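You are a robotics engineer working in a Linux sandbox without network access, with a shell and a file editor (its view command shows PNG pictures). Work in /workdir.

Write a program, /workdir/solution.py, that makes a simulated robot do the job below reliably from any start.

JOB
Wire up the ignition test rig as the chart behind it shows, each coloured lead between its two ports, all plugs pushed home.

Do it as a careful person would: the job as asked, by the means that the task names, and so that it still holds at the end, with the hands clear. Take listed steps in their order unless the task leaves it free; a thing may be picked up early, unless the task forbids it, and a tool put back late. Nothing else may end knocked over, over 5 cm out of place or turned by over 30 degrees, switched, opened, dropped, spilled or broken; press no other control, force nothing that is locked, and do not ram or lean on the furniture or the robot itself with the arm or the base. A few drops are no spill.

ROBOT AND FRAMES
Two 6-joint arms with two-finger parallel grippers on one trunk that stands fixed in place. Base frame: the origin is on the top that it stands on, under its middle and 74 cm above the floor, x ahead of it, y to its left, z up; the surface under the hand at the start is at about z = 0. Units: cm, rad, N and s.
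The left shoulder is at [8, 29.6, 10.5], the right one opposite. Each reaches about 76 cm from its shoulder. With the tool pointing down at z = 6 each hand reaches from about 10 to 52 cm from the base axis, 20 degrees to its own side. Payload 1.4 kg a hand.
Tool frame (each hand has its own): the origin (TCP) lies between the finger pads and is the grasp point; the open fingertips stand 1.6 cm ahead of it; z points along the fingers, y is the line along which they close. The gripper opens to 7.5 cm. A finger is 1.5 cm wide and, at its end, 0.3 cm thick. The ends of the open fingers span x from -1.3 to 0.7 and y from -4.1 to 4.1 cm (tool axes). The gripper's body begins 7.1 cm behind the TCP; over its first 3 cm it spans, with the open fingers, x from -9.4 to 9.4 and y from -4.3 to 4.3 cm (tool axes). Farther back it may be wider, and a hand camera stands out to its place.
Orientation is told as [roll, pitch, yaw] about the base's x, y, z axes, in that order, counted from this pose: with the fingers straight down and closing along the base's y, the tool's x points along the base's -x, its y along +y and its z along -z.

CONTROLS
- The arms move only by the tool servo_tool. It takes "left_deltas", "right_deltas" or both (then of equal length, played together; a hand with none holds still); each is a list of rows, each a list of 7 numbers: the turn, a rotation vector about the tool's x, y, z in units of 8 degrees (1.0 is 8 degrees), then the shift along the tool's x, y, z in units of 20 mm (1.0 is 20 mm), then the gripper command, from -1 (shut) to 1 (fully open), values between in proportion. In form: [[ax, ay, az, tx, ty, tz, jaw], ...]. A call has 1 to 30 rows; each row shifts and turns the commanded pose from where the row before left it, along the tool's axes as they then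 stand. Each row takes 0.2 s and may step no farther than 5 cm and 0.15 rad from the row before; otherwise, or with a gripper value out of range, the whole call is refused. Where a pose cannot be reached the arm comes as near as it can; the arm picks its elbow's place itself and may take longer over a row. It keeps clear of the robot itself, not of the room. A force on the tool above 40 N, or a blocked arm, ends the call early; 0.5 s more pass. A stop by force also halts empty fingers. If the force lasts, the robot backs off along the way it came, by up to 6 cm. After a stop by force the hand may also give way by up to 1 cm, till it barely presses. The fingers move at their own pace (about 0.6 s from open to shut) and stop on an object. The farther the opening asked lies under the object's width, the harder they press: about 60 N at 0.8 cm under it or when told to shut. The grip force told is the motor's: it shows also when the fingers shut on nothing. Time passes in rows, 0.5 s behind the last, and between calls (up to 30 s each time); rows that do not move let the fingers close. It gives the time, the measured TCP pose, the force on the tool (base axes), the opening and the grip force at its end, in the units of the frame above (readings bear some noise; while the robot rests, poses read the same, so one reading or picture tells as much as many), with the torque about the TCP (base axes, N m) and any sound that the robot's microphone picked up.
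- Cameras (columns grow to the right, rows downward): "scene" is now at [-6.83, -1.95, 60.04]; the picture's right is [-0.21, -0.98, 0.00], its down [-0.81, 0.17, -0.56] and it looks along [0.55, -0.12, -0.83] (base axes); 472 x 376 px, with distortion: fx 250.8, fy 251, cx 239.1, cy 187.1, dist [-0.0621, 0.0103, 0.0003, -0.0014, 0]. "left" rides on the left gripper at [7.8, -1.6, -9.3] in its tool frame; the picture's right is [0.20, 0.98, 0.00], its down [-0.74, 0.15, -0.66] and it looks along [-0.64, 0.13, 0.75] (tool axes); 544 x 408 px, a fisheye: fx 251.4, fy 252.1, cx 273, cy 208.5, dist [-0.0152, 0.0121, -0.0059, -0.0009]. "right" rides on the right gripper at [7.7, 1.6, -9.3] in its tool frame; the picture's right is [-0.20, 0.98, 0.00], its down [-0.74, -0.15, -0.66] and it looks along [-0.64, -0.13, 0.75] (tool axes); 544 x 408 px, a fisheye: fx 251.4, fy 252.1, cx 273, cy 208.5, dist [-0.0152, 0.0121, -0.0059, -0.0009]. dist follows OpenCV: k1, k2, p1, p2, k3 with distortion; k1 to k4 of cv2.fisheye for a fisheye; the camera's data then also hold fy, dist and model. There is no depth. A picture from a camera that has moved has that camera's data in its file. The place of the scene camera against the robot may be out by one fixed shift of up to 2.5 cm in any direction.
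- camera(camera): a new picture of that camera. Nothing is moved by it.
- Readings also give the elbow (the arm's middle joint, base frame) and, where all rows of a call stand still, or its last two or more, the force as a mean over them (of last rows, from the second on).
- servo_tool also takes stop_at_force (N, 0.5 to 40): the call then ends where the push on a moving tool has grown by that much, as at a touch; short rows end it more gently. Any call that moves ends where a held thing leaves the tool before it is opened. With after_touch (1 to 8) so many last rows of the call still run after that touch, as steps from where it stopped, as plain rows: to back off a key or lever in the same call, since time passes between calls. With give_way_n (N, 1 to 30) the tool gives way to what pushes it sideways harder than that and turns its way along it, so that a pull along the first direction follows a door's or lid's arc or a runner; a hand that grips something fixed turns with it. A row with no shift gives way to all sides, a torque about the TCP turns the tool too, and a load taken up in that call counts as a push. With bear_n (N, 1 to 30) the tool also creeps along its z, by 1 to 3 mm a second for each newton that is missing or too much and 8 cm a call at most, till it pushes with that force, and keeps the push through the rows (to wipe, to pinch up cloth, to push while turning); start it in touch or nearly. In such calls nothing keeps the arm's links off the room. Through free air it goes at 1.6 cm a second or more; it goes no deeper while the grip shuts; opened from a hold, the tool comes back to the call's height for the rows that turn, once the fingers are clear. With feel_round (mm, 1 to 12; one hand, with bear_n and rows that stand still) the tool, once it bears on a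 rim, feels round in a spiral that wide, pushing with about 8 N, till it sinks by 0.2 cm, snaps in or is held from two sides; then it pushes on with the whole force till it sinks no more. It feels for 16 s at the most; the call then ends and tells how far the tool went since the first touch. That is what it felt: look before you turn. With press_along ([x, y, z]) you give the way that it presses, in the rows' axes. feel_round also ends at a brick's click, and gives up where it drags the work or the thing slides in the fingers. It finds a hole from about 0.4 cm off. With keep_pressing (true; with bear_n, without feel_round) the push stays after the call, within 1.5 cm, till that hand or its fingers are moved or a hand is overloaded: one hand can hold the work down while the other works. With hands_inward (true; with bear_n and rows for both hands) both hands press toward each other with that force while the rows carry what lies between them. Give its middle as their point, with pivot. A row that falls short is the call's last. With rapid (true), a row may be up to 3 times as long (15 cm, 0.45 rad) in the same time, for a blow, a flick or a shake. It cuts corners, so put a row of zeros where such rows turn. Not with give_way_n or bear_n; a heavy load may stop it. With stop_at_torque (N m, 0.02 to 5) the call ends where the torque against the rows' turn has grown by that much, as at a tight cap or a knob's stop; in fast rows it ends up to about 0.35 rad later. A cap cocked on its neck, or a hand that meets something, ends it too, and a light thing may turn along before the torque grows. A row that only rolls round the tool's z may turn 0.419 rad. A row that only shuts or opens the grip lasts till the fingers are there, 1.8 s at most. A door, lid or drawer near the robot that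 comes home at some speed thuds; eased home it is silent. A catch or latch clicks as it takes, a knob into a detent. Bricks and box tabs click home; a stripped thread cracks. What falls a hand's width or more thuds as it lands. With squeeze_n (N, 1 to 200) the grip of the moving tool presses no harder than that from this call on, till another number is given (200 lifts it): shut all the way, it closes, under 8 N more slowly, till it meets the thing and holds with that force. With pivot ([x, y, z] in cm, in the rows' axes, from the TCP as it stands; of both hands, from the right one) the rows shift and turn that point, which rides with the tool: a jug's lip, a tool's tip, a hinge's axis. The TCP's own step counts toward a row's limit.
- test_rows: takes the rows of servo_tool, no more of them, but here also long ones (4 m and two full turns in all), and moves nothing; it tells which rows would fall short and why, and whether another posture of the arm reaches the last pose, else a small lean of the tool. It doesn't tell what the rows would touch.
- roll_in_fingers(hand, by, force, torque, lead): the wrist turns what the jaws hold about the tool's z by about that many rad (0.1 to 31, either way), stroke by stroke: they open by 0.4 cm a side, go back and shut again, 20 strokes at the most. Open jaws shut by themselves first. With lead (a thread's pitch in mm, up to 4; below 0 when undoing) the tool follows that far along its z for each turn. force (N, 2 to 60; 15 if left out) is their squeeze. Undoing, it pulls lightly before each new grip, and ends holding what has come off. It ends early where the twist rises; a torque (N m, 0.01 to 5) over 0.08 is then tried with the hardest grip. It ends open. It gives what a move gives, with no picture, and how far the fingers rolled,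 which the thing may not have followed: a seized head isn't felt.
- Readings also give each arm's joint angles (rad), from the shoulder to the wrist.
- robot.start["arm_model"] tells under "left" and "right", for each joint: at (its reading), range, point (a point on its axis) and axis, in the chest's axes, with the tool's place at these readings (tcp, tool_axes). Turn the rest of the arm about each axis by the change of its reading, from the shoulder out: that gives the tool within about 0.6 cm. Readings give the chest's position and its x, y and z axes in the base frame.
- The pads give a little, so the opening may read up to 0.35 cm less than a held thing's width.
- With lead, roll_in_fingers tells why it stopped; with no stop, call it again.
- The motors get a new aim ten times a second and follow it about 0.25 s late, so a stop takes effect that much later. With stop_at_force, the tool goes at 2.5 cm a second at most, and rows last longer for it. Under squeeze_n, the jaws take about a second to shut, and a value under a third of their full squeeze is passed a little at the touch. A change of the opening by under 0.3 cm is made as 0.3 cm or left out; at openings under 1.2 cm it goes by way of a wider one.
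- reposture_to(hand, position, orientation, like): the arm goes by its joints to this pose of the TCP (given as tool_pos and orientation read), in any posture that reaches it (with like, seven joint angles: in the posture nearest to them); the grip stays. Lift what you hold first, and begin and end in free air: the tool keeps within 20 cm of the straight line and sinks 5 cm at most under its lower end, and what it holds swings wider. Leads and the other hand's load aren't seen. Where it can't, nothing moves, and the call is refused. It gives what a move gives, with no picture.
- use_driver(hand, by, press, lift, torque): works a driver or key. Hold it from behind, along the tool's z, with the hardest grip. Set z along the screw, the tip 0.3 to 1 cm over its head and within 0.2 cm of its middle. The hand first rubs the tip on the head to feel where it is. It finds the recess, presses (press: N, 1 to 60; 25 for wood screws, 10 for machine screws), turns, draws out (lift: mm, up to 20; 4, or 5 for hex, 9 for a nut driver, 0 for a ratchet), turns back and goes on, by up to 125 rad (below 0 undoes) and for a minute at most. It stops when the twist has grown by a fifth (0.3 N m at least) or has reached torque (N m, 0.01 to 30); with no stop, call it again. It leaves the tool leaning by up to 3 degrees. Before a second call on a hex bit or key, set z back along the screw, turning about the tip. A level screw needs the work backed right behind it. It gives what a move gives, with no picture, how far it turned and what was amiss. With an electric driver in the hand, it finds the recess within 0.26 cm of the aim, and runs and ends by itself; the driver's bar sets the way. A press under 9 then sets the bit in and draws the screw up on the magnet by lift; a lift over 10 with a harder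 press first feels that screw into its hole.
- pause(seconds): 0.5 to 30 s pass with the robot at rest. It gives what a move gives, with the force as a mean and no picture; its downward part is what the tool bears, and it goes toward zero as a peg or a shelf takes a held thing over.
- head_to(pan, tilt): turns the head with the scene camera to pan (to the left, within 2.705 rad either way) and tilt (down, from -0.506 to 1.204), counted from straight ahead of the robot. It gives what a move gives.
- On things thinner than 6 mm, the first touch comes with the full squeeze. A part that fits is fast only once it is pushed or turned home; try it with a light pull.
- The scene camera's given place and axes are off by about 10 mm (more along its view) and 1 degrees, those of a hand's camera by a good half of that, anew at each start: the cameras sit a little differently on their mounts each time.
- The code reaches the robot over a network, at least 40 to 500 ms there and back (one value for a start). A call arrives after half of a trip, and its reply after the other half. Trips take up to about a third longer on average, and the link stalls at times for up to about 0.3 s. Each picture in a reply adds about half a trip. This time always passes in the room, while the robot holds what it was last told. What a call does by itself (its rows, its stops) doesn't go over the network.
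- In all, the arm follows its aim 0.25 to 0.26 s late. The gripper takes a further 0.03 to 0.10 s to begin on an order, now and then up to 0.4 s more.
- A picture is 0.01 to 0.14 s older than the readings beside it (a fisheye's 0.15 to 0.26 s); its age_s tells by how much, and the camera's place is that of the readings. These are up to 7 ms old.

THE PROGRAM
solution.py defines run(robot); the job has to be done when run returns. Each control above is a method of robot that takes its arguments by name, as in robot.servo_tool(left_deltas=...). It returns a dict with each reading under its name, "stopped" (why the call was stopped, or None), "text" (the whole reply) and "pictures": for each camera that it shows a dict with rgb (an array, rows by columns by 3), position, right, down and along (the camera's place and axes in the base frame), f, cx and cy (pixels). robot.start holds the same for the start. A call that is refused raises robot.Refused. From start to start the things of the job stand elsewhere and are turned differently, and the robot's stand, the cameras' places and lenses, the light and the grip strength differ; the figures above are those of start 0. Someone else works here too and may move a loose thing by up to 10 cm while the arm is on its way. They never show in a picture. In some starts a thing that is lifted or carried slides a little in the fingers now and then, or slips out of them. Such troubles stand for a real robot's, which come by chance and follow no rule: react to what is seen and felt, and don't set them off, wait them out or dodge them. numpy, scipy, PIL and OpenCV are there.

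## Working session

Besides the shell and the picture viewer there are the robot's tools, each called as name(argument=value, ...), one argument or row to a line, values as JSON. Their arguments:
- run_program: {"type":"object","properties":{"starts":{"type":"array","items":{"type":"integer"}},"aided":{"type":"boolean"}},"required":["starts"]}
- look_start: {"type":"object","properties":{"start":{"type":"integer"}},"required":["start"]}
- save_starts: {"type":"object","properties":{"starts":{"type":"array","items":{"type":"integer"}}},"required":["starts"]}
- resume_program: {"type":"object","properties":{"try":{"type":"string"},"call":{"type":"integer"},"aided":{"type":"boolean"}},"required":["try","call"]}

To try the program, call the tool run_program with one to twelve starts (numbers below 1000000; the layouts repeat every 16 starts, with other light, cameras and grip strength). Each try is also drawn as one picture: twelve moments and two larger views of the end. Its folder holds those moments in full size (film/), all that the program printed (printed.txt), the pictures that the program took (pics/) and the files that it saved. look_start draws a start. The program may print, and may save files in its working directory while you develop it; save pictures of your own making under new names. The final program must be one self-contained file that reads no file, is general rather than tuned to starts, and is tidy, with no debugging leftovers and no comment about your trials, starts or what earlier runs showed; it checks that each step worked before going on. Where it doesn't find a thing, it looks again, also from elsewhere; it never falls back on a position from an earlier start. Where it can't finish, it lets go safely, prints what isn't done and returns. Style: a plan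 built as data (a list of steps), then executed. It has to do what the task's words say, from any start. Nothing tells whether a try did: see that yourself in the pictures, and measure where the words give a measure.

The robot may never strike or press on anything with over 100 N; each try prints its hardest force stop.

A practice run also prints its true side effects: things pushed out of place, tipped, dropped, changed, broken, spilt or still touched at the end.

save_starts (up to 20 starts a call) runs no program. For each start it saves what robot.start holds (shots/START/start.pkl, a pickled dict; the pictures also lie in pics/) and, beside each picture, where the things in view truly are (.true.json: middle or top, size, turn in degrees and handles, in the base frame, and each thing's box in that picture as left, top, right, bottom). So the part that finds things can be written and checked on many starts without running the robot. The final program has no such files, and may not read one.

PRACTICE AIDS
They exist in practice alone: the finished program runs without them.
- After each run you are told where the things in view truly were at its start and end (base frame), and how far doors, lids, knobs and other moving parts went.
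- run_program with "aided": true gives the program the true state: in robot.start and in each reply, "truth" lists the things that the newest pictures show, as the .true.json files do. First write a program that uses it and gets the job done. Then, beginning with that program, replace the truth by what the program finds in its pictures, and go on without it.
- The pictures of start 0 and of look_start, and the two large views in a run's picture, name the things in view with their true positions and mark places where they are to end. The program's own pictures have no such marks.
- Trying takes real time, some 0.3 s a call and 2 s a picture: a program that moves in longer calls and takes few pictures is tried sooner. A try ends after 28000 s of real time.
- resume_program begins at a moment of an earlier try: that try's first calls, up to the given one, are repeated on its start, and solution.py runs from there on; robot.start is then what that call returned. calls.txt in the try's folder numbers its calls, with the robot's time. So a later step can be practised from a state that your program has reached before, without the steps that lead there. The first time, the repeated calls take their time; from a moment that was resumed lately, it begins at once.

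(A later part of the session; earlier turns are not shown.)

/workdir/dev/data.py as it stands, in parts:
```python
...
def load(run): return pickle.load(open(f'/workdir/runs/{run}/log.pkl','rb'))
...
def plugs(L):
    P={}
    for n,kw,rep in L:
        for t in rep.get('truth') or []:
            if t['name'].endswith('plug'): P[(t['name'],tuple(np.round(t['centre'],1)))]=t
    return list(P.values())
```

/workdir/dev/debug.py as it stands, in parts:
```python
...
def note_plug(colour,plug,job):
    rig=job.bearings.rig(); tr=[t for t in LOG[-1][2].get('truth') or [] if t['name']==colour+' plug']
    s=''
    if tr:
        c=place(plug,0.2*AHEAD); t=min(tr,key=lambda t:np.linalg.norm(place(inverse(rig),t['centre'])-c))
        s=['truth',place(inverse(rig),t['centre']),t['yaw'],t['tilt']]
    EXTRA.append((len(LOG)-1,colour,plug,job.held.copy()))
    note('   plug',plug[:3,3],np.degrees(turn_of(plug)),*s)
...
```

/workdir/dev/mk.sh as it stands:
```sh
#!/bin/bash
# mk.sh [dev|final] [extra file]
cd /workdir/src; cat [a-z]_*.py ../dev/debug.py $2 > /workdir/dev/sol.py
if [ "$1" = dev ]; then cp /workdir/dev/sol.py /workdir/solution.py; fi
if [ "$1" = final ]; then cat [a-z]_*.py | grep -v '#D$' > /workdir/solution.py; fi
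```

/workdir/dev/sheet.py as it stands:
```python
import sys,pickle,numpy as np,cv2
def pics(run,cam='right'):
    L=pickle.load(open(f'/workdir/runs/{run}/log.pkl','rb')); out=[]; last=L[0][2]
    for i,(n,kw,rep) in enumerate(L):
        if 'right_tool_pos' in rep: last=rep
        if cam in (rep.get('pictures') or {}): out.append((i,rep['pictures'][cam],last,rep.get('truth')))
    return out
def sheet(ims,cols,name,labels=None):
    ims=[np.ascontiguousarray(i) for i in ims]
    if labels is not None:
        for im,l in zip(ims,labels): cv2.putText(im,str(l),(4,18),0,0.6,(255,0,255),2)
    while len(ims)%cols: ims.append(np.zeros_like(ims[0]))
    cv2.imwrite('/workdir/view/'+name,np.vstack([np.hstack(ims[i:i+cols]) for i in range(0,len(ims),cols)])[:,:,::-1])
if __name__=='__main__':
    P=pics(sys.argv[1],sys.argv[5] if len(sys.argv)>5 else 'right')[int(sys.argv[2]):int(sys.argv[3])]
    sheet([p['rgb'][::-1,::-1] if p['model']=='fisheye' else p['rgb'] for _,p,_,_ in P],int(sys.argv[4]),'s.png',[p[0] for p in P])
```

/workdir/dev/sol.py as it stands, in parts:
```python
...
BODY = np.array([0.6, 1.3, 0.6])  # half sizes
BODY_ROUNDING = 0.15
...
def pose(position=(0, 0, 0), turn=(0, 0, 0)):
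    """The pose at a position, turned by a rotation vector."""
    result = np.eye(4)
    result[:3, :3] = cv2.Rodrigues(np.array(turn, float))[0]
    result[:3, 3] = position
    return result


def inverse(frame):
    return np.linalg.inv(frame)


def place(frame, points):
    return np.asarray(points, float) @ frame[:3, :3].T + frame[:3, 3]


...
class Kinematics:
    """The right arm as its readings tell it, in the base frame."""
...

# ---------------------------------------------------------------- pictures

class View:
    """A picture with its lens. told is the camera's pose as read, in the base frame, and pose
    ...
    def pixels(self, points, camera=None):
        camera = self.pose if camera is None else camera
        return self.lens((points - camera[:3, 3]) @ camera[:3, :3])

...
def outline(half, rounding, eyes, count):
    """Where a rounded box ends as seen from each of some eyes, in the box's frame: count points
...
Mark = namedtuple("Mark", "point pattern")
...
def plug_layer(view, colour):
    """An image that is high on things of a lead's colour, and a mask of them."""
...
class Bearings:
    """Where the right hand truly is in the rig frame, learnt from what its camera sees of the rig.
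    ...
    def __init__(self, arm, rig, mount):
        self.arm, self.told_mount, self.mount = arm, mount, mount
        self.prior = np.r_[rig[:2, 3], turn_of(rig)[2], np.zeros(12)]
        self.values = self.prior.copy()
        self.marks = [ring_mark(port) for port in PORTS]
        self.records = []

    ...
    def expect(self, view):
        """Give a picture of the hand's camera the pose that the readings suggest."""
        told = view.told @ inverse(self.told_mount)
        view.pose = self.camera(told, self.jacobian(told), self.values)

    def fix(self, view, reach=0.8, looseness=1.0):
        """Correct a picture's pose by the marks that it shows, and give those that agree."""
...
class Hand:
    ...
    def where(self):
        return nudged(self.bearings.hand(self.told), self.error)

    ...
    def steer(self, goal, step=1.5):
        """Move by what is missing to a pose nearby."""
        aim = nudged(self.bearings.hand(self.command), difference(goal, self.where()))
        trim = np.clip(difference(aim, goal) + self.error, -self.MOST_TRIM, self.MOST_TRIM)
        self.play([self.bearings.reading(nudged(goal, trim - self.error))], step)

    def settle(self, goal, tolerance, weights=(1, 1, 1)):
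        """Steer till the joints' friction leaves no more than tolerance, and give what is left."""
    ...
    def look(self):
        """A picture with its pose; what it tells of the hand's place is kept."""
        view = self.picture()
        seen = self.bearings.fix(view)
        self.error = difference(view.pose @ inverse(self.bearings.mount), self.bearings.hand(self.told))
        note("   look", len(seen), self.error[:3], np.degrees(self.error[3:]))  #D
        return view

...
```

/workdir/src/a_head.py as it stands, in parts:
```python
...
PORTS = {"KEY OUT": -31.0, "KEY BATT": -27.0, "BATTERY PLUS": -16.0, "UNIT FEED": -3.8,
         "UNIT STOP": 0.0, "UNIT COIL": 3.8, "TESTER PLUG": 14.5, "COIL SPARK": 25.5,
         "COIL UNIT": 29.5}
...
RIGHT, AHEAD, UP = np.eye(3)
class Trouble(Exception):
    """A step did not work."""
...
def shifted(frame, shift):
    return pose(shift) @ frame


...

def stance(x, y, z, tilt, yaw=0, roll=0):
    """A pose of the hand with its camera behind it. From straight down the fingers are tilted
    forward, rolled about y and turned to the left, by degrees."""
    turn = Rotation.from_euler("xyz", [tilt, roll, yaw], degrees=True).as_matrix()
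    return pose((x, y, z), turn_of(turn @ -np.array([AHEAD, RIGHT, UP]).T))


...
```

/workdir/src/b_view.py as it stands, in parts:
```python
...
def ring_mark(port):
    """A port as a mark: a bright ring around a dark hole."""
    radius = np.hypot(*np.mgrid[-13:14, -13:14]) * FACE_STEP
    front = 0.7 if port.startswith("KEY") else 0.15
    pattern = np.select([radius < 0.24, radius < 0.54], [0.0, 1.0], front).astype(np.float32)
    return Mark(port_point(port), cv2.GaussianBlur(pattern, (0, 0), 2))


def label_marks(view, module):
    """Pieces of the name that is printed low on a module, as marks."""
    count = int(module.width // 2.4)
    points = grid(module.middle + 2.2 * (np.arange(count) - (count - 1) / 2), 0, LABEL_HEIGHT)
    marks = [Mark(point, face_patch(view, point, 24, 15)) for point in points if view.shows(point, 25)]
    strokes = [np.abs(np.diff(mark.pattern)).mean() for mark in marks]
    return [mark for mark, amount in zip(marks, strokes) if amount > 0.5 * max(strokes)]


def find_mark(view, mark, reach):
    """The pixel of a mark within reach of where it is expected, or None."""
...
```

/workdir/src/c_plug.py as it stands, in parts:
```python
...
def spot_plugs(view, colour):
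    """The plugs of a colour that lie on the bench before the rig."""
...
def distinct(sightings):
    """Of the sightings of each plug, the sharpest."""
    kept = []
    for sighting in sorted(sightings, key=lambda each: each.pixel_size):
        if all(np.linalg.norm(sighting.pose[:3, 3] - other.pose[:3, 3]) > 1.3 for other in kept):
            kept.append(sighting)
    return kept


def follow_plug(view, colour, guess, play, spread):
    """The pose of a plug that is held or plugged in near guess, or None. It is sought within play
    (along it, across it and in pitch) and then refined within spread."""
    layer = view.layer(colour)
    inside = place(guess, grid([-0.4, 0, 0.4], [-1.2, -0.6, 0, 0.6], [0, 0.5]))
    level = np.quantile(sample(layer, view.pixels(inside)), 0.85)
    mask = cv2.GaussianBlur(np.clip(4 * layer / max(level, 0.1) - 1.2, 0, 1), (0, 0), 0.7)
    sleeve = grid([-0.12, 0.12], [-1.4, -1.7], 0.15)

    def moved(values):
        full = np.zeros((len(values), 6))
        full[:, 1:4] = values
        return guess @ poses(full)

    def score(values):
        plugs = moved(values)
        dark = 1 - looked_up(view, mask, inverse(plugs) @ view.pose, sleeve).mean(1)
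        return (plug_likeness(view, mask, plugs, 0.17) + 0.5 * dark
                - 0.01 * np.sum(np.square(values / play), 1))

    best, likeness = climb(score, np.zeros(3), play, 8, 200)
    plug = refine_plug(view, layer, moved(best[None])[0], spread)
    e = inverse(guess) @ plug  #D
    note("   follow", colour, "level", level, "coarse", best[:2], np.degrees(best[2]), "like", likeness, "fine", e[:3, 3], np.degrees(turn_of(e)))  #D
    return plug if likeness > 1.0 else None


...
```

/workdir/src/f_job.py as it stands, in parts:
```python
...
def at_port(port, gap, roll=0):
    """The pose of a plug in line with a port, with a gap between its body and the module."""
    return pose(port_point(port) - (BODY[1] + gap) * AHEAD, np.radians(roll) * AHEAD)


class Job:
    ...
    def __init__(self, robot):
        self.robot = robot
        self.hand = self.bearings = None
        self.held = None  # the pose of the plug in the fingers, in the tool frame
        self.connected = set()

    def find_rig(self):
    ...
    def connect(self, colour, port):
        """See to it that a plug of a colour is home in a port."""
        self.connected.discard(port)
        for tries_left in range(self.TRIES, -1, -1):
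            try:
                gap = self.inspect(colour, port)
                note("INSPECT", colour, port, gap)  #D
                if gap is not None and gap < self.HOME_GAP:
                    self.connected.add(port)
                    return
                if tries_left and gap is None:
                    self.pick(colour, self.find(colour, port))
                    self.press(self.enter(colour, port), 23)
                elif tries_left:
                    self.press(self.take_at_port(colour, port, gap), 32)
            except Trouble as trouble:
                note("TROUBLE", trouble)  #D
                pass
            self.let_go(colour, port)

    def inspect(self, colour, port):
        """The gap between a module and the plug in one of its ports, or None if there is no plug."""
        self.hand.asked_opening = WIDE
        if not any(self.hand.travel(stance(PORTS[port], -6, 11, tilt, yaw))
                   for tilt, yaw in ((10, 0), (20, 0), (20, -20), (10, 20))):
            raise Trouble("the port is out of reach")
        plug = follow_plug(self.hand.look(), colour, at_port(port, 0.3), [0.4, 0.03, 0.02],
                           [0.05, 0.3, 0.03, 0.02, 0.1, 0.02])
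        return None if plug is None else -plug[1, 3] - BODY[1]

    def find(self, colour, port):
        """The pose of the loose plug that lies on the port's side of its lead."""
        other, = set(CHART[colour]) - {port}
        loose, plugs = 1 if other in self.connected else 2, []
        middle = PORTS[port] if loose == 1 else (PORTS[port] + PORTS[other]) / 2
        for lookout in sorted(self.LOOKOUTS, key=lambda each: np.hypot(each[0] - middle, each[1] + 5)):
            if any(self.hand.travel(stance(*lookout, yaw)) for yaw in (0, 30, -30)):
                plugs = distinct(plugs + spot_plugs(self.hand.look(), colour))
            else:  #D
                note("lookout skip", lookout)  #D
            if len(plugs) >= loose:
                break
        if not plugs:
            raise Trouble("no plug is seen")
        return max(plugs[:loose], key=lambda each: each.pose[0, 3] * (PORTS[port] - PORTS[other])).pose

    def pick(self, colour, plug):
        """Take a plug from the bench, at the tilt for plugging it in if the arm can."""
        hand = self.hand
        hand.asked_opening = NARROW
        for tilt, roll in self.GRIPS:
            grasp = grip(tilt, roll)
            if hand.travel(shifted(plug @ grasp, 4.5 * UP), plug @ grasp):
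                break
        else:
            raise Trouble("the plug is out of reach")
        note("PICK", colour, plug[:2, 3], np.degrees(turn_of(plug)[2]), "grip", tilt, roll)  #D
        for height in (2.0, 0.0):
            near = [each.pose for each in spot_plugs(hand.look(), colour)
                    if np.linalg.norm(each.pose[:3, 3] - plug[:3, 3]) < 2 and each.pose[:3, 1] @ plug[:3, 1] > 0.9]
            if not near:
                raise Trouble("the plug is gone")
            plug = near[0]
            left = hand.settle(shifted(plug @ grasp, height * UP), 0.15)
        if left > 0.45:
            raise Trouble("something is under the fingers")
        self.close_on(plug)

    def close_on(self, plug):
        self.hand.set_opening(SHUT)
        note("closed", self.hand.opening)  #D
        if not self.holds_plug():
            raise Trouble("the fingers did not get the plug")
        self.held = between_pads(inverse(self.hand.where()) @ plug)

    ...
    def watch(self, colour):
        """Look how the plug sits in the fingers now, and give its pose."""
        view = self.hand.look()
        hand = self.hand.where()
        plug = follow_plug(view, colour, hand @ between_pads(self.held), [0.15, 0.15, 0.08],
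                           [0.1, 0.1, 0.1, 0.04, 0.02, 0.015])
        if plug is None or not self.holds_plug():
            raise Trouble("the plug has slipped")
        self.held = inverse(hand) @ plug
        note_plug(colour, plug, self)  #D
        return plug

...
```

```bash
cd /workdir; cut -c1-190 runs/012_start0/notes.txt | head -120
```

```text
   0 rig [41.78 -14.00 -0.76] 1.41
   3 survey (9, -12, 13.5, 15) 7
   6 survey (22, -10, 13, 20, -20) 5
   9 survey (26, -7, 9, 40) 5
  12 survey (14, -7, 9, 40) 6
  15 survey (0, -7, 9, 40) 6
  18 survey (-4, -12, 14, 10) 6
  21 survey (-16, -7, 9, 40) 6
  24 survey (-20, -10, 14, 10, 20) 4
  27 survey (-27, -6, 9, 35) 4
  27 mount [0.26 -0.15 0.36] 0.50 [-0.07 0.05 -0.18] [-0.13 0.42 0.35]
  27 values [40.99 -15.17] [-44.78 -0.00 0.14 0.21 0.73 -0.09 0.58] [0.35 -0.05 -0.14] [0.40 0.37 1.55]
  27 marks 24
  30    look 11 [0.06 0.00 0.04] [0.02 -0.09 -0.22]
  30    follow white level 0.19 coarse [0.74 0.01] -0.43 like 0.27 fine [0.04 0.23 0.01] [-0.29 -2.66 -1.44]
  30 INSPECT white TESTER PLUG None
  33    look 9 [0.02 0.07 0.01] [0.07 -0.03 -0.08]
  33    cand white [29.54 -5.05] 11.54 0.94 [1.39 0.10]
  33    cand white [13.82 -8.34] 12.11 0.98 [1.50 0.01]
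  35 PICK white [13.82 -8.34] 12.11 grip 40 0
  36    look 12 [-0.03 0.04 -0.01] [-0.03 0.05 0.32]
  36    cand white [29.55 -5.01] 11.27 0.97 [1.63 0.16]
  36    cand white [13.77 -8.36] 10.54 0.91 [1.63 -0.28]
  36    cand white [18.07 -5.03] 98.95 0.90 [0.93 -0.19]
  37       settle [-0.04 0.15 0.09] [0.21 -0.26 -0.02] trim [0.17 -0.08 -0.09]
  38       settle [-0.03 0.03 -0.07] [0.08 -0.20 -0.17] trim [0.17 -0.13 -0.02]
  39    look 12 [0.04 -0.01 -0.00] [-0.05 0.06 0.18]
  39    cand white [13.77 -8.33] 10.99 0.82 [1.62 0.50]
  40       settle [0.08 0.06 0.11] [-0.22 0.28 -0.20] trim [0.12 -0.10 -0.19]
  41 closed 1.10
  41    held 40.02 -0.38 -0.44
  44    look 12 [0.09 -0.05 0.07] [0.02 0.06 -0.01]
  44    follow white level 0.97 coarse [0.02 -0.04] 0.93 like 1.11 fine [0.05 0.07 -0.05] [1.17 0.37 -1.50]
  44    plug [14.48 -5.91 5.27] [1.22 0.34 -1.18] truth [14.71 -5.59 5.30] -45.00 90
  44    held 38.84 -0.45 -0.38
  44 probe 0.00 0.00
  46    look 12 [0.10 -0.03 0.07] [0.01 0.08 0.01]
  46    follow white level 0.90 coarse [-0.03 -0.05] -0.59 like 0.99 fine [0.05 0.03 -0.00] [-0.46 0.32 -1.61]
  46 TROUBLE the plug has slipped
  48 LAY 14.50 -6.00 38.84
  49    look 12 [-0.04 0.08 0.06] [0.03 0.05 0.14]
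  50       settle [0.05 -0.04 0.05] [-0.29 0.02 -0.01] trim [0.11 0.09 -0.11]
  56    look 11 [0.02 0.04 0.03] [0.07 -0.07 -0.06]
  56    follow white level 0.20 coarse [0.68 0.01] -0.60 like 0.31 fine [0.04 0.22 0.01] [-0.44 -4.53 -1.57]
  56 INSPECT white TESTER PLUG None
  59    look 10 [0.02 0.07 0.03] [0.11 -0.01 -0.06]
  59    cand white [29.22 -5.01] 11.59 0.95 [1.35 0.19]
  59    cand white [14.61 -5.04] -2.37 0.97 [1.54 -0.12]
  61 PICK white [14.61 -5.04] -2.37 grip 40 0
  62    look 13 [-0.05 0.08 0.08] [0.10 0.05 0.25]
  62    cand white [29.34 -4.94] 10.84 0.96 [1.40 0.04]
  62    cand white [14.56 -5.03] -2.77 0.85 [-0.50 1.60]
  63       settle [-0.18 0.08 -0.02] [0.29 0.07 0.26] trim [0.09 -0.02 -0.09]
  64       settle [-0.05 0.05 -0.05] [0.22 -0.02 -0.09] trim [0.09 -0.09 -0.05]
  65    look 11 [0.04 0.03 0.05] [0.02 0.05 0.09]
  65 TROUBLE the plug is gone
  70    look 11 [0.07 -0.02 0.04] [0.02 -0.03 -0.17]
  70    follow white level 0.19 coarse [0.71 0.01] -0.78 like 0.25 fine [0.06 0.24 0.01] [-0.68 -4.11 -0.90]
  70 INSPECT white TESTER PLUG None
  73    look 4 [0.06 -0.02 0.04] [0.05 0.04 -0.16]
  73    follow white level 0.66 coarse [-0.07 -0.01] 1.11 like 0.58 fine [-0.00 0.35 -0.00] [0.14 -0.09 -1.32]
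  73 INSPECT white COIL SPARK None
  76    look 9 [0.04 0.04 0.06] [0.12 -0.05 -0.16]
  76    cand white [29.17 -5.06] 10.58 0.95 [1.38 0.14]
  76    cand white [14.60 -5.03] -2.05 0.94 [1.57 -0.21]
  78 PICK white [29.17 -5.06] 10.58 grip 40 0
  79    look 6 [0.00 -0.03 -0.09] [-0.16 0.24 0.07]
  79    cand white [29.14 -5.08] 8.92 0.91 [1.61 -0.49]
  79    cand white [14.53 -5.00] -4.01 0.96 [0.15 1.66]
  80       settle [0.10 0.03 -0.05] [0.22 -0.25 0.36] trim [0.15 0.12 0.07]
  81    look 4 [0.07 -0.06 -0.08] [-0.16 0.26 0.08]
  81 TROUBLE the plug is gone
  86    look 4 [-0.01 0.07 0.02] [0.11 0.04 0.00]
  86    follow white level 0.67 coarse [-0.13 -0.01] 0.74 like 0.53 fine [-0.01 0.34 -0.01] [-0.16 -0.37 -1.42]
  86 INSPECT white COIL SPARK None
  89    look 10 [-0.02 0.09 0.01] [0.11 -0.03 -0.07]
  89    cand white [29.22 -5.02] 8.15 0.95 [1.38 -0.01]
  89    cand white [14.59 -5.05] -2.03 0.96 [1.55 -0.17]
  91 PICK white [29.22 -5.02] 8.15 grip 40 0
  92    look 6 [0.08 -0.07 -0.02] [-0.08 0.20 0.05]
  92    cand white [29.15 -5.07] 8.91 0.94 [1.60 -0.50]
  92    cand white [14.54 -5.00] -2.45 0.96 [1.69 0.10]
  93       settle [-0.09 -0.05 -0.17] [0.04 0.28 -0.06] trim [0.25 0.00 0.09]
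  94       settle [0.06 0.14 -0.00] [-0.11 -0.38 0.06] trim [0.10 -0.05 0.09]
  95       settle [0.01 0.02 -0.03] [0.22 0.00 0.03] trim [0.09 -0.06 0.12]
  96    look 4 [-0.03 0.04 -0.09] [-0.15 0.27 0.12]
  96 TROUBLE the plug is gone
 101    look 4 [0.00 0.06 0.05] [0.13 0.04 -0.03]
 101    follow white level 0.68 coarse [-0.09 -0.01] 1.12 like 0.55 fine [-0.01 0.33 -0.01] [0.25 -0.59 -1.39]
 101 INSPECT white COIL SPARK None
```

```bash
cd /workdir/dev; cat > rp.py <<'E'
import sys,pickle,importlib
import sol
from sol import *
from sheet import sheet
np.set_printoptions(suppress=True,linewidth=200,precision=2)
class Replay:
    def __init__(s,run):
        s.L,s.X,b=pickle.load(open(f'/workdir/runs/{run}/log.pkl','rb'))
        s.B=Bearings(Kinematics(s.L[0][2]),np.eye(4),b['told_mount']); s.B.values=b['values']; s.B.mount=b['mount']; s.B.marks=[Mark(*m) for m in b['marks']]
        s.notes=open(f'/workdir/runs/{run}/notes.txt').read().split('\n')
    def view(s,i):
        v=View(s.L[i][2]['pictures']['right']); s.B.expect(v); v.seen=s.B.fix(v); return v
    def hand(s,v): return v.pose@inverse(s.B.mount)
def show(v): return (np.clip(v.rgb/2,0,1)**.8*255).astype(np.uint8)
def crop(v,point,half=45,z=4,plugs=(),im=None):
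    c=np.round(v.pixels(np.array(point,float))).astype(int); im=show(v) if im is None else im
    if im.ndim==2: im=np.repeat((np.clip(im,0,1)*255).astype(np.uint8)[...,None],3,2)
    im=cv2.getRectSubPix(im,(2*half+1,2*half+1),tuple(map(float,c))); im=cv2.resize(im,None,fx=z,fy=z,interpolation=cv2.INTER_CUBIC)
    for p,col in zip(plugs,[(255,0,255),(0,255,255),(0,255,0)]):
        pts,n,w=outline(BODY,BODY_ROUNDING,place(inverse(p),[v.pose[:3,3]]),5); pts=np.vstack([pts[0][w[0]>0],[[0,2.7,0],[0,-1.3,0],[0,-2.3,0]]])
        for q in v.pixels(place(p,pts)): cv2.circle(im,tuple(np.round((q-c+half+.5)*z-.5).astype(int)),1,col,-1)
    return im[::-1,::-1]
if __name__=='__main__':
    R=Replay(sys.argv[1]); ids=[int(x) for x in sys.argv[2].split(',')]
    ims=[]
    for i in ids:
        v=R.view(i); im=show(v).copy()
        for p,q in v.seen: cv2.circle(im,tuple(np.round(q).astype(int)),3,(255,0,255),1)
        ims.append(im[::-1,::-1])
    sheet(ims,min(3,len(ims)),'s.png',ids)
E
python3 - <<'E'
from rp import *
R=Replay('012_start0'); ims=[]
for i,p in ((39,(13.8,-8.3,.6)),(65,(14.6,-5,.6)),(81,(29.1,-5,.6)),(44,(14.5,-5.9,5.3)),(46,(14.5,-3.7,4.2))):
    v=R.view(i); image,mask=plug_layer(v,'white')
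    ims+=[crop(v,p,z=3),crop(v,p,z=3,im=image),crop(v,p,z=3,im=mask*1.)]
sheet([ims[i+3*j] for i in range(3) for j in range(5)],5,'s1.png')
E
python3 rp.py 012_start0 30,44,46,73,79,81
```

```text
(no output)
```

View /workdir/view/s1.png

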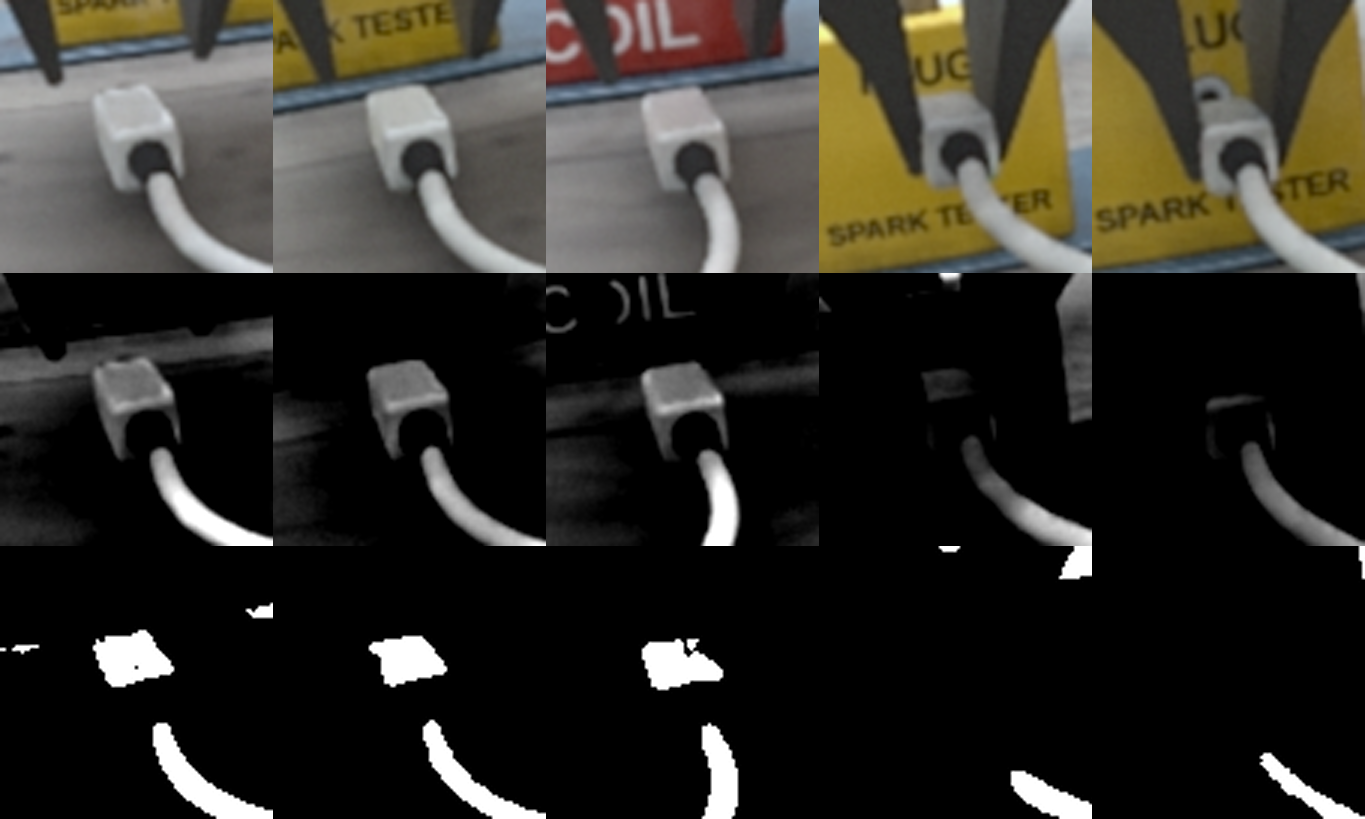

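View /workdir/view/s.png

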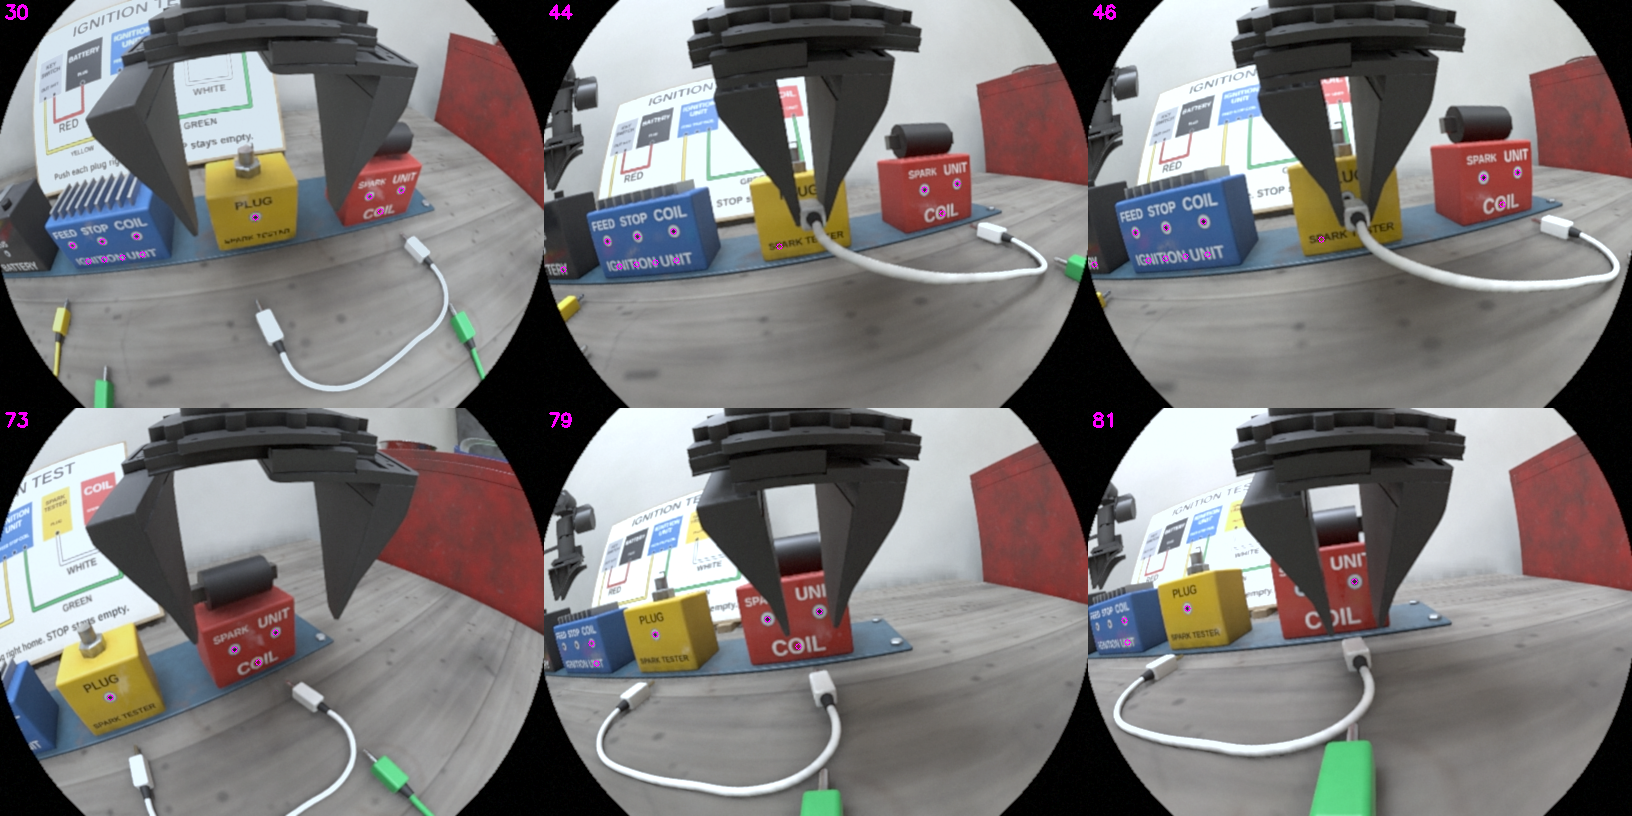

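```bash
cd /workdir/src; python3 - <<'E'
def sub(f,a,b):
    s=open(f).read(); assert s.count(a)==1,(f,a,s.count(a)); open(f,'w').write(s.replace(a,b))
sub('b_view.py','amount > 0.5 * max(strokes)','amount > 0.3 * max(strokes)')
sub('c_plug.py','likeness > 1.0 else None','likeness > 0.7 else None')
sub('f_job.py','''        plug = follow_plug(self.hand.look(), colour, at_port(port, 0.3), [0.4, 0.03, 0.02],
                           [0.05, 0.3, 0.03, 0.02, 0.1, 0.02])
        return None if plug is None else -plug[1, 3] - BODY[1]
''','''        view = self.hand.look()
        if find_mark(view, ring_mark(port), 0.3) is not None:
            return None
        plug = follow_plug(view, colour, at_port(port, 0.3), [0.4, 0.03, 0.02],
                           [0.05, 0.3, 0.03, 0.02, 0.1, 0.02])
        if plug is not None: note_plug(colour, plug, self)  #D
        return None if plug is None else -plug[1, 3] - BODY[1]
''')
sub('f_job.py','''        for height in (2.0, 0.0):
            near = [each.pose for each in spot_plugs(hand.look(), colour)
                    if np.linalg.norm(each.pose[:3, 3] - plug[:3, 3]) < 2 and each.pose[:3, 1] @ plug[:3, 1] > 0.9]
            if not near:
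                raise Trouble("the plug is gone")
            plug = near[0]
            left = hand.settle(shifted(plug @ grasp, height * UP), 0.15)
        if left > 0.45:
            raise Trouble("something is under the fingers")
        self.close_on(plug)
''','''        plug = self.confirm(colour, plug)
        note_plug(colour, plug, self)  #D
        hand.settle(shifted(plug @ grasp, 1.7 * UP), 0.2)
        if hand.settle(plug @ grasp, 0.15) > 0.45:
            raise Trouble("something is under the fingers")
        self.close_on(plug)

    def confirm(self, colour, plug):
        """The exact pose of a plug that the hand hovers over, if it still lies there."""
        for rise in (0, 3):
            if rise:
                self.hand.steer(shifted(self.hand.where(), rise * UP))
            for each in spot_plugs(self.hand.look(), colour):
                if apart(each.pose, plug) < 2 and each.pose[:3, 1] @ plug[:3, 1] > 0.9:
                    return each.pose
        self.doubted.append(plug)
        raise Trouble("the plug is gone")
''')
sub('f_job.py','''            if len(plugs) >= loose:
                break
        if not plugs:
            raise Trouble("no plug is seen")
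        return max(plugs[:loose], key=lambda each: each.pose[0, 3] * (PORTS[port] - PORTS[other])).pose
''','''            sure = [each for each in plugs if all(apart(each.pose, gone) > 1.5 for gone in self.doubted)]
            if len(sure) >= loose:
                break
        if not plugs:
            raise Trouble("no plug is seen")
        return max(sure or plugs, key=lambda each: each.pose[0, 3] * (PORTS[port] - PORTS[other])).pose
''')
sub('f_job.py','''        self.connected = set()
''','''        self.doubted = []  # where a plug was seen, but was not there on a closer look
        self.connected = set()
''')
sub('f_job.py','''        self.connected.discard(port)
''','''        self.connected.discard(port)
        self.doubted = []
''')
sub('f_job.py','[0.1, 0.1, 0.1, 0.04, 0.02, 0.015])','[0.02, 0.05, 0.1, 0.02, 0.005, 0.002])')
sub('c_plug.py','np.linalg.norm(sighting.pose[:3, 3] - other.pose[:3, 3]) > 1.3','apart(sighting.pose, other.pose) > 1.3')
sub('a_head.py','def stance(','''def apart(frame, other):
    return np.linalg.norm(frame[:3, 3] - other[:3, 3])


def stance(''')
sub('../dev/debug.py','job.held.copy()','job.held')
E
cd ../dev; cat > x1.py <<'E'
_plan=make_plan
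def make_plan(): return _plan()[:10]
Job.TRIES=3
E
./mk.sh dev /workdir/dev/x1.py
```

```text
(no output)
```

run_program(
  starts=[0,8],
  aided=true,
)

```text
start 0: the program ran to its end; ended at 724 s after 510 calls; force stops 0; side effects: none; picture: runs/013_start0/film.png
truly, at the start (base frame, cm): red lead middle [15.0, -10.8, 0.4]; red plug middle [15.6, -1.2, 0.6], turned -58.0 degrees; red plug middle [24.1, -12.9, 0.7], turned -45.0 degrees; yellow lead middle [16.1, -11.9, 0.4]; yellow plug middle [12.3, 4.7, 0.6], turned -45.0 degrees; yellow plug middle [32.7, -15.4, 0.6], turned -46.0 degrees; green lead middle [35.4, -41.3, 0.2]; green plug middle [32.3, -24.5, 0.6], turned -47.0 degrees; green plug middle [51.9, -45.8, 0.6], turned -47.0 degrees; white lead middle [48.7, -40.1, 0.3]; white plug middle [45.3, -30.7, 0.6], turned -33.0 degrees; white plug middle [58.7, -39.5, 0.6], turned -33.0 degrees
truly, at the end (base frame, cm): red lead middle [20.6, -5.7, 2.8]; red plug middle [21.5, 3.1, 4.2], turned -46.0 degrees; red plug middle [29.3, -4.7, 4.2], turned -44.0 degrees; yellow lead middle [22.3, -9.6, 2.6]; yellow plug middle [18.6, 5.9, 4.2], turned -45.0 degrees; yellow plug middle [37.9, -13.3, 4.2], turned -45.0 degrees; green lead middle [40.4, -37.8, 1.1]; green plug middle [43.3, -18.7, 4.2], turned -45.0 degrees; green plug middle [51.9, -45.8, 0.6], turned -47.0 degrees; white lead middle [49.7, -35.0, 3.4]; white plug middle [50.8, -26.2, 4.2], turned -46.0 degrees; white plug middle [58.6, -34.0, 4.2], turned -45.0 degrees
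Not connected: green to COIL UNIT
calls 511 pics 109 clock 723.1 real 835 troubles 7

start 8: the program ran to its end; ended at 616 s after 532 calls; force stops 2, the hardest at 44 N; side effects: none; picture: runs/013_start8/film.png
truly, at the start (base frame, cm): red lead middle [21.3, -27.7, 0.3]; red plug middle [16.0, -19.3, 0.6], turned -21.0 degrees; red plug middle [30.9, -25.1, 0.6], turned -21.0 degrees; yellow lead middle [15.3, -10.6, 0.2]; yellow plug middle [11.4, 6.1, 0.6], turned -45.0 degrees; yellow plug middle [32.0, -14.3, 0.6], turned -45.0 degrees; green lead middle [42.8, -40.6, 0.2]; green plug middle [37.2, -24.5, 0.6], turned -39.0 degrees; green plug middle [59.8, -42.7, 0.6], turned -39.0 degrees; white lead middle [42.8, -38.5, 0.3]; white plug middle [38.3, -29.7, 0.6], turned -26.0 degrees; white plug middle [52.6, -36.8, 0.6], turned -26.0 degrees
truly, at the end (base frame, cm): red lead middle [18.8, -4.9, 1.8]; red plug middle [16.2, 3.8, 0.6], turned -44.0 degrees; red plug middle [29.3, -4.7, 4.2], turned -45.0 degrees; yellow lead middle [19.9, -10.3, 1.5]; yellow plug middle [11.5, 6.0, 0.6], turned -26.0 degrees; yellow plug middle [37.9, -13.3, 4.2], turned -45.0 degrees; green lead middle [45.0, -36.8, 1.1]; green plug middle [43.2, -18.7, 4.2], turned -45.0 degrees; green plug middle [59.7, -42.6, 0.6], turned -45.0 degrees; white lead middle [49.7, -35.0, 3.4]; white plug middle [50.8, -26.2, 4.2], turned -46.0 degrees; white plug middle [58.6, -34.0, 4.2], turned -45.0 degrees
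Not connected: green to COIL UNIT, red to KEY BATT, yellow to KEY OUT
calls 533 pics 85 clock 615.2 real 650 troubles 11
```

```bash
cd /workdir; grep -v -E 'settle|cand|look |survey|  in ' runs/013_start0/notes.txt | cut -c1-170 | sed -n 4,130p
```

```text
  27 marks 26
  30 INSPECT white TESTER PLUG None
  35 PICK white [13.82 -8.34] 12.22 grip 40 0
  36    plug [13.77 -8.37 0.60] [0.01 -0.00 10.68] truth [13.97 -8.00 0.60] -33.00 90
  39 closed 1.10
  39    held 40.37 -0.36 -0.46
  42    follow white level 0.89 coarse [0.05 -0.07] 1.04 like 1.11 fine [0.00 0.07 -0.05] [0.92 -0.01 -0.03]
  42    plug [14.48 -6.01 5.19] [0.79 -0.19 0.23] truth [14.75 -5.52 5.20] -45.00 90
  42    held 39.45 -0.44 -0.40
  42 probe 0.00 0.00
  44    follow white level 0.77 coarse [-0.01 -0.03] -0.19 like 1.01 fine [0.01 0.00 -0.01] [0.36 -0.04 -0.03]
  44    plug [14.54 -3.65 4.23] [0.72 0.30 -0.25] truth [14.83 -3.19 4.20] -46.00 90
  46    follow white level 0.77 coarse [-0.00 -0.02] -0.27 like 0.98 fine [0.00 0.02 0.04] [-0.62 -0.02 -0.02]
  46    plug [14.56 -3.07 4.28] [-0.63 -0.28 -0.06] truth [14.83 -2.63 4.20] -45.00 89
  53    follow white level 0.76 coarse [0.01 -0.07] -0.13 like 1.03 fine [0.01 0.03 -0.03] [0.53 -0.03 -0.02]
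  53    plug [14.46 -2.24 4.26] [-0.26 0.32 -0.47] truth [14.77 -1.85 4.20] -46.00 89
  54    press 8.00 False [0.04 -0.45 0.14] [0.28 -1.16 0.24] 1.10 [-6.60 -3.00 -2.40]
  55    press 11.00 True [0.05 0.13 0.17] [0.57 -1.23 0.45] 1.10 [-7.60 -3.40 -3.30]
  56    press 14.00 True [-0.04 0.26 0.19] [-0.69 -1.38 0.56] 1.10 [-8.10 -10.30 2.10]
  63    follow white level 1.36 coarse [0.27 -0.01] -0.14 like 1.37 fine [-0.01 0.31 -0.01] [-0.36 -0.43 0.07]
  63    plug [14.49 -1.29 4.21] [-0.36 -0.43 0.07] truth [14.70 -0.93 4.20] -45.00 89
  63 INSPECT white TESTER PLUG -0.01
  66 INSPECT white COIL SPARK None
  66 lookout skip (30, -10, 12, 5)
  71 PICK white [29.40 -4.96] 0.56 grip 40 0
  72    plug [29.30 -4.96 0.60] [0.01 0.00 0.15] truth [29.54 -4.79 0.60] -44.00 90
  75 closed 1.10
  75    held 40.44 -0.45 -0.47
  78    follow white level 0.82 coarse [-0.10 -0.12] -0.78 like 0.94 fine [0.02 -0.10 -0.05] [-0.51 -0.01 -0.02]
  78    plug [25.53 -6.15 5.41] [-0.62 0.03 0.10] truth [25.78 -5.84 5.40] -45.00 90
  78    held 40.95 -0.35 -0.43
  78 probe 0.00 0.00
  80    follow white level 0.95 coarse [-0.09 -0.07] -0.87 like 0.99 fine [0.01 -0.09 -0.01] [0.28 -0.02 -0.03]
  80    plug [25.64 -3.76 4.11] [0.32 -0.22 0.29] truth [25.86 -3.37 4.10] -45.00 91
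  83    follow white level 0.87 coarse [-0.06 -0.07] -0.22 like 0.96 fine [0.01 -0.06 -0.01] [1.77 -0.01 -0.03]
  83    plug [25.50 -3.26 4.18] [1.94 -0.06 0.01] truth [25.79 -2.87 4.20] -45.00 90
  89    follow white level 0.82 coarse [0.05 -0.06] -1.77 like 0.94 fine [0.01 0.07 0.05] [-1.25 -0.01 -0.02]
  89    plug [25.48 -2.27 4.32] [-1.98 0.50 -0.32] truth [25.73 -1.95 4.30] -46.00 88
  90    press 8.00 False [0.02 -0.32 0.09] [0.34 -1.48 0.78] 1.10 [-9.30 -2.90 -1.40]
  91    press 11.00 True [-0.03 0.25 0.16] [-0.13 -1.53 0.74] 1.10 [-14.60 -3.20 -3.00]
  92    press 14.00 True [-0.14 0.40 0.18] [-1.58 -1.65 0.62] 1.10 [-15.80 -11.30 1.90]
  99    follow white level 1.40 coarse [0.31 -0.02] -0.29 like 1.34 fine [0.00 0.33 -0.02] [-0.31 2.26 -0.27]
  99    plug [25.50 -1.27 4.20] [-0.31 2.26 -0.27] truth [25.73 -0.96 4.20] -45.00 89
  99 INSPECT white COIL SPARK -0.03
 102 INSPECT green UNIT COIL None
 107 PICK green [0.06 -13.12] -3.57 grip 40 0
 108    plug [0.12 -13.04 0.60] [-0.00 -0.00 -3.10] truth [0.38 -12.76 0.60] -47.00 90
 112 closed 1.10
 112    held 39.91 -0.37 -0.43
 115    follow green level 0.23 coarse [-0.10 -0.18] -3.32 like 1.09 fine [0.02 -0.10 -0.04] [-2.39 0.05 -0.01]
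 115    plug [3.98 -6.16 5.41] [-2.37 -0.02 -0.25] truth [4.22 -5.84 5.40] -46.00 90
 115    held 42.30 -0.25 -0.41
 115 probe 0.00 0.00
 117    follow green level 0.24 coarse [-0.12 -0.08] 0.11 like 1.15 fine [0.02 -0.11 0.03] [0.78 0.01 -0.02]
 117    plug [3.90 -3.84 4.19] [0.84 -0.45 0.15] truth [4.15 -3.37 4.10] -45.00 92
 120    follow green level 0.24 coarse [-0.07 -0.14] -1.88 like 1.06 fine [0.01 -0.06 0.03] [-0.61 -0.00 -0.02]
 120    plug [3.69 -3.22 4.22] [-0.44 0.02 0.08] truth [3.94 -2.73 4.10] -45.00 92
 127    follow green level 0.24 coarse [-0.06 -0.14] -0.59 like 1.13 fine [0.00 -0.04 -0.01] [0.38 0.01 -0.03]
 127    plug [3.76 -2.42 4.22] [-0.61 0.69 -0.43] truth [4.02 -1.81 4.10] -46.00 91
 128 probe 0.00 0.00
 130    follow green level 0.22 coarse [-0.06 -0.12] -0.79 like 1.15 fine [0.00 -0.03 0.02] [0.14 -0.01 -0.03]
 130    plug [3.57 -3.59 4.29] [0.66 -0.14 0.40] truth [3.80 -3.02 4.20] -45.00 92
 132    follow green level 0.25 coarse [-0.06 -0.17] -2.12 like 1.07 fine [-0.00 -0.03 0.00] [-0.65 0.01 -0.03]
 132    plug [3.86 -3.32 4.34] [-0.55 0.10 0.30] truth [4.09 -2.73 4.20] -45.00 91
 139    follow green level 0.25 coarse [-0.04 -0.16] -0.67 like 1.08 fine [-0.00 -0.00 0.00] [0.75 -0.01 -0.04]
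 139    plug [3.76 -2.19 4.23] [0.16 0.60 -0.13] truth [4.02 -1.53 4.10] -45.00 91
 140    press 8.00 False [0.04 -0.62 0.15] [0.25 -0.52 -0.15] 1.10 [-8.80 -4.40 -2.10]
 141    press 11.00 False [0.04 -0.47 0.22] [-0.13 -1.02 -0.16] 1.10 [-11.40 -5.70 -1.30]
 142    press 14.00 False [0.06 -0.14 0.28] [0.18 -1.42 0.09] 1.10 [-9.90 -6.90 -3.40]
 143    press 17.00 True [0.04 0.13 0.31] [-0.28 -1.46 0.10] 1.10 [-15.30 -9.80 -0.50]
 144    press 20.00 True [0.04 0.20 0.34] [-0.62 -1.40 0.24] 1.10 [-20.60 -14.40 2.90]
 151    follow green level 0.39 coarse [0.14 -0.01] -0.62 like 1.13 fine [0.00 0.29 -0.01] [-0.70 -2.73 -0.53]
 151    plug [3.80 -1.31 4.21] [-0.70 -2.73 -0.53] truth [4.09 -0.89 4.20] -45.00 91
 151 INSPECT green UNIT COIL 0.01
 151 TROUBLE the port is out of reach
 151 TROUBLE the port is out of reach
 151 TROUBLE the port is out of reach
 151 TROUBLE the port is out of reach
 154 INSPECT red KEY BATT None
 159 PICK red [-28.28 -8.39] -13.34 grip 40 0
 160    plug [-28.07 -8.18 0.60] [-0.00 -0.00 -14.24] truth [-27.89 -8.01 0.60] -58.00 90
 166 closed 1.10
 166    held 39.87 -0.42 -0.56
 169    follow red level 0.43 coarse [-0.21 -0.31] -4.07 like 0.98 fine [0.03 -0.21 -0.18] [-2.91 -0.02 -0.02]
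 169    plug [-27.01 -6.05 4.91] [-3.13 -0.02 -0.20] truth [-26.75 -5.75 4.80] -45.00 89
 169    held 42.79 -0.19 -0.40
 169 probe 0.00 0.00
 171    follow red level 0.42 coarse [-0.11 -0.08] -0.15 like 1.14 fine [0.02 -0.10 0.02] [0.72 0.01 -0.03]
 171    plug [-27.06 -3.93 4.12] [0.51 -0.07 0.30] truth [-26.82 -3.41 4.00] -45.00 92
 173    follow red level 0.41 coarse [-0.08 -0.10] -1.11 like 1.13 fine [0.01 -0.05 0.01] [-0.94 -0.02 -0.04]
 173    plug [-26.97 -3.14 4.25] [-0.56 -0.09 0.04] truth [-26.74 -2.64 4.20] -45.00 92
 179    follow red level 0.41 coarse [-0.06 -0.10] 0.07 like 1.12 fine [0.00 -0.03 0.01] [0.21 -0.03 -0.04]
 179    plug [-27.03 -2.34 4.19] [-0.45 -0.41 0.25] truth [-26.74 -1.79 4.10] -45.00 92
 180 probe 0.00 0.00
 182    follow red level 0.43 coarse [-0.05 -0.11] -0.37 like 1.13 fine [0.00 -0.01 0.00] [-0.23 -0.03 -0.04]
 182    plug [-26.87 -3.52 4.34] [0.17 0.30 -0.22] truth [-26.60 -2.92 4.20] -45.00 93
 184    follow red level 0.41 coarse [-0.08 -0.10] 0.06 like 1.15 fine [-0.00 -0.03 0.01] [-0.16 -0.02 -0.04]
 184    plug [-27.03 -3.33 4.19] [-0.23 -0.22 -0.17] truth [-26.82 -2.71 4.10] -45.00 92
 191    follow red level 0.43 coarse [-0.04 -0.12] -0.15 like 1.11 fine [-0.00 0.00 0.00] [0.18 -0.02 -0.04]
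 191    plug [-27.04 -2.65 4.20] [-1.34 -0.47 0.46] truth [-26.74 -2.07 4.10] -45.00 91
 192 probe 0.00 0.20
 194    follow red level 0.40 coarse [-0.06 -0.10] 0.06 like 1.15 fine [-0.01 -0.01 0.00] [-0.06 -0.01 -0.04]
 194    plug [-27.02 -3.52 4.49] [0.16 0.06 -0.39] truth [-26.75 -2.92 4.40] -46.00 93
 197    follow red level 0.41 coarse [-0.06 -0.10] 0.26 like 1.16 fine [-0.00 -0.02 -0.00] [0.20 -0.01 -0.04]
 197    plug [-27.09 -3.25 4.47] [0.35 0.15 0.11] truth [-26.81 -2.57 4.40] -45.00 93
 203    follow red level 0.42 coarse [-0.04 -0.11] -0.32 like 1.13 fine [-0.00 0.00 -0.01] [-0.27 -0.03 -0.05]
 203    plug [-27.01 -2.40 4.21] [-1.14 -0.31 0.76] truth [-26.74 -1.79 4.10] -44.00 91
 204 probe 0.00 -0.20
 206    follow red level 0.41 coarse [-0.03 -0.11] -0.27 like 1.13 fine [0.00 0.01 0.00] [-0.10 -0.02 -0.04]
 206    plug [-26.99 -3.51 4.32] [0.43 0.13 -0.24] truth [-26.75 -2.92 4.20] -45.00 93
 209    follow red level 0.42 coarse [-0.07 -0.11] -0.19 like 1.15 fine [-0.01 -0.02 0.01] [-0.25 -0.00 -0.04]
 209    plug [-27.11 -3.26 4.05] [-0.15 0.12 0.07] truth [-26.89 -2.64 4.00] -45.00 93
 219    follow red level 0.43 coarse [-0.05 -0.13] -0.38 like 1.10 fine [-0.01 -0.00 -0.01] [-0.05 -0.01 -0.04]
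 219    plug [-27.05 -2.71 4.15] [-1.64 -0.44 0.67] truth [-26.74 -2.07 4.10] -45.00 91
 220 probe 0.20 0.00
 222    follow red level 0.40 coarse [-0.01 -0.12] 0.05 like 1.13 fine [-0.00 0.03 0.01] [0.30 -0.01 -0.04]
 222    plug [-26.79 -3.38 4.13] [0.99 0.27 -0.39] truth [-26.53 -2.71 4.00] -46.00 94
 224    follow red level 0.41 coarse [-0.04 -0.12] -0.05 like 1.14 fine [-0.00 0.00 -0.00] [0.00 -0.01 -0.04]
 224    plug [-26.85 -3.29 4.27] [0.25 -0.13 0.09] truth [-26.60 -2.64 4.20] -45.00 93
 229    follow red level 0.44 coarse [-0.06 -0.13] -0.61 like 1.12 fine [-0.00 -0.01 -0.00] [-0.10 -0.04 -0.04]
 229    plug [-26.72 -2.82 3.60] [-2.52 -0.24 0.88] truth [-26.46 -2.21 3.50] -44.00 90
 230 probe -0.20 0.00
 232    follow red level 0.40 coarse [-0.06 -0.10] 0.19 like 1.16 fine [-0.00 -0.01 0.00] [0.14 -0.02 -0.05]
 232    plug [-27.13 -3.44 4.58] [0.83 0.48 -0.59] truth [-26.89 -2.78 4.50] -46.00 93
 235    follow red level 0.43 coarse [-0.06 -0.11] -0.15 like 1.15 fine [-0.01 -0.01 0.01] [-0.16 -0.03 -0.05]
 235    plug [-27.28 -3.23 4.16] [-0.43 -0.05 0.33] truth [-26.96 -2.56 4.10] -45.00 92
 245    follow red level 0.42 coarse [-0.03 -0.12] -0.04 like 1.13 fine [-0.01 0.02 -0.01] [0.22 -0.02 -0.05]
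```

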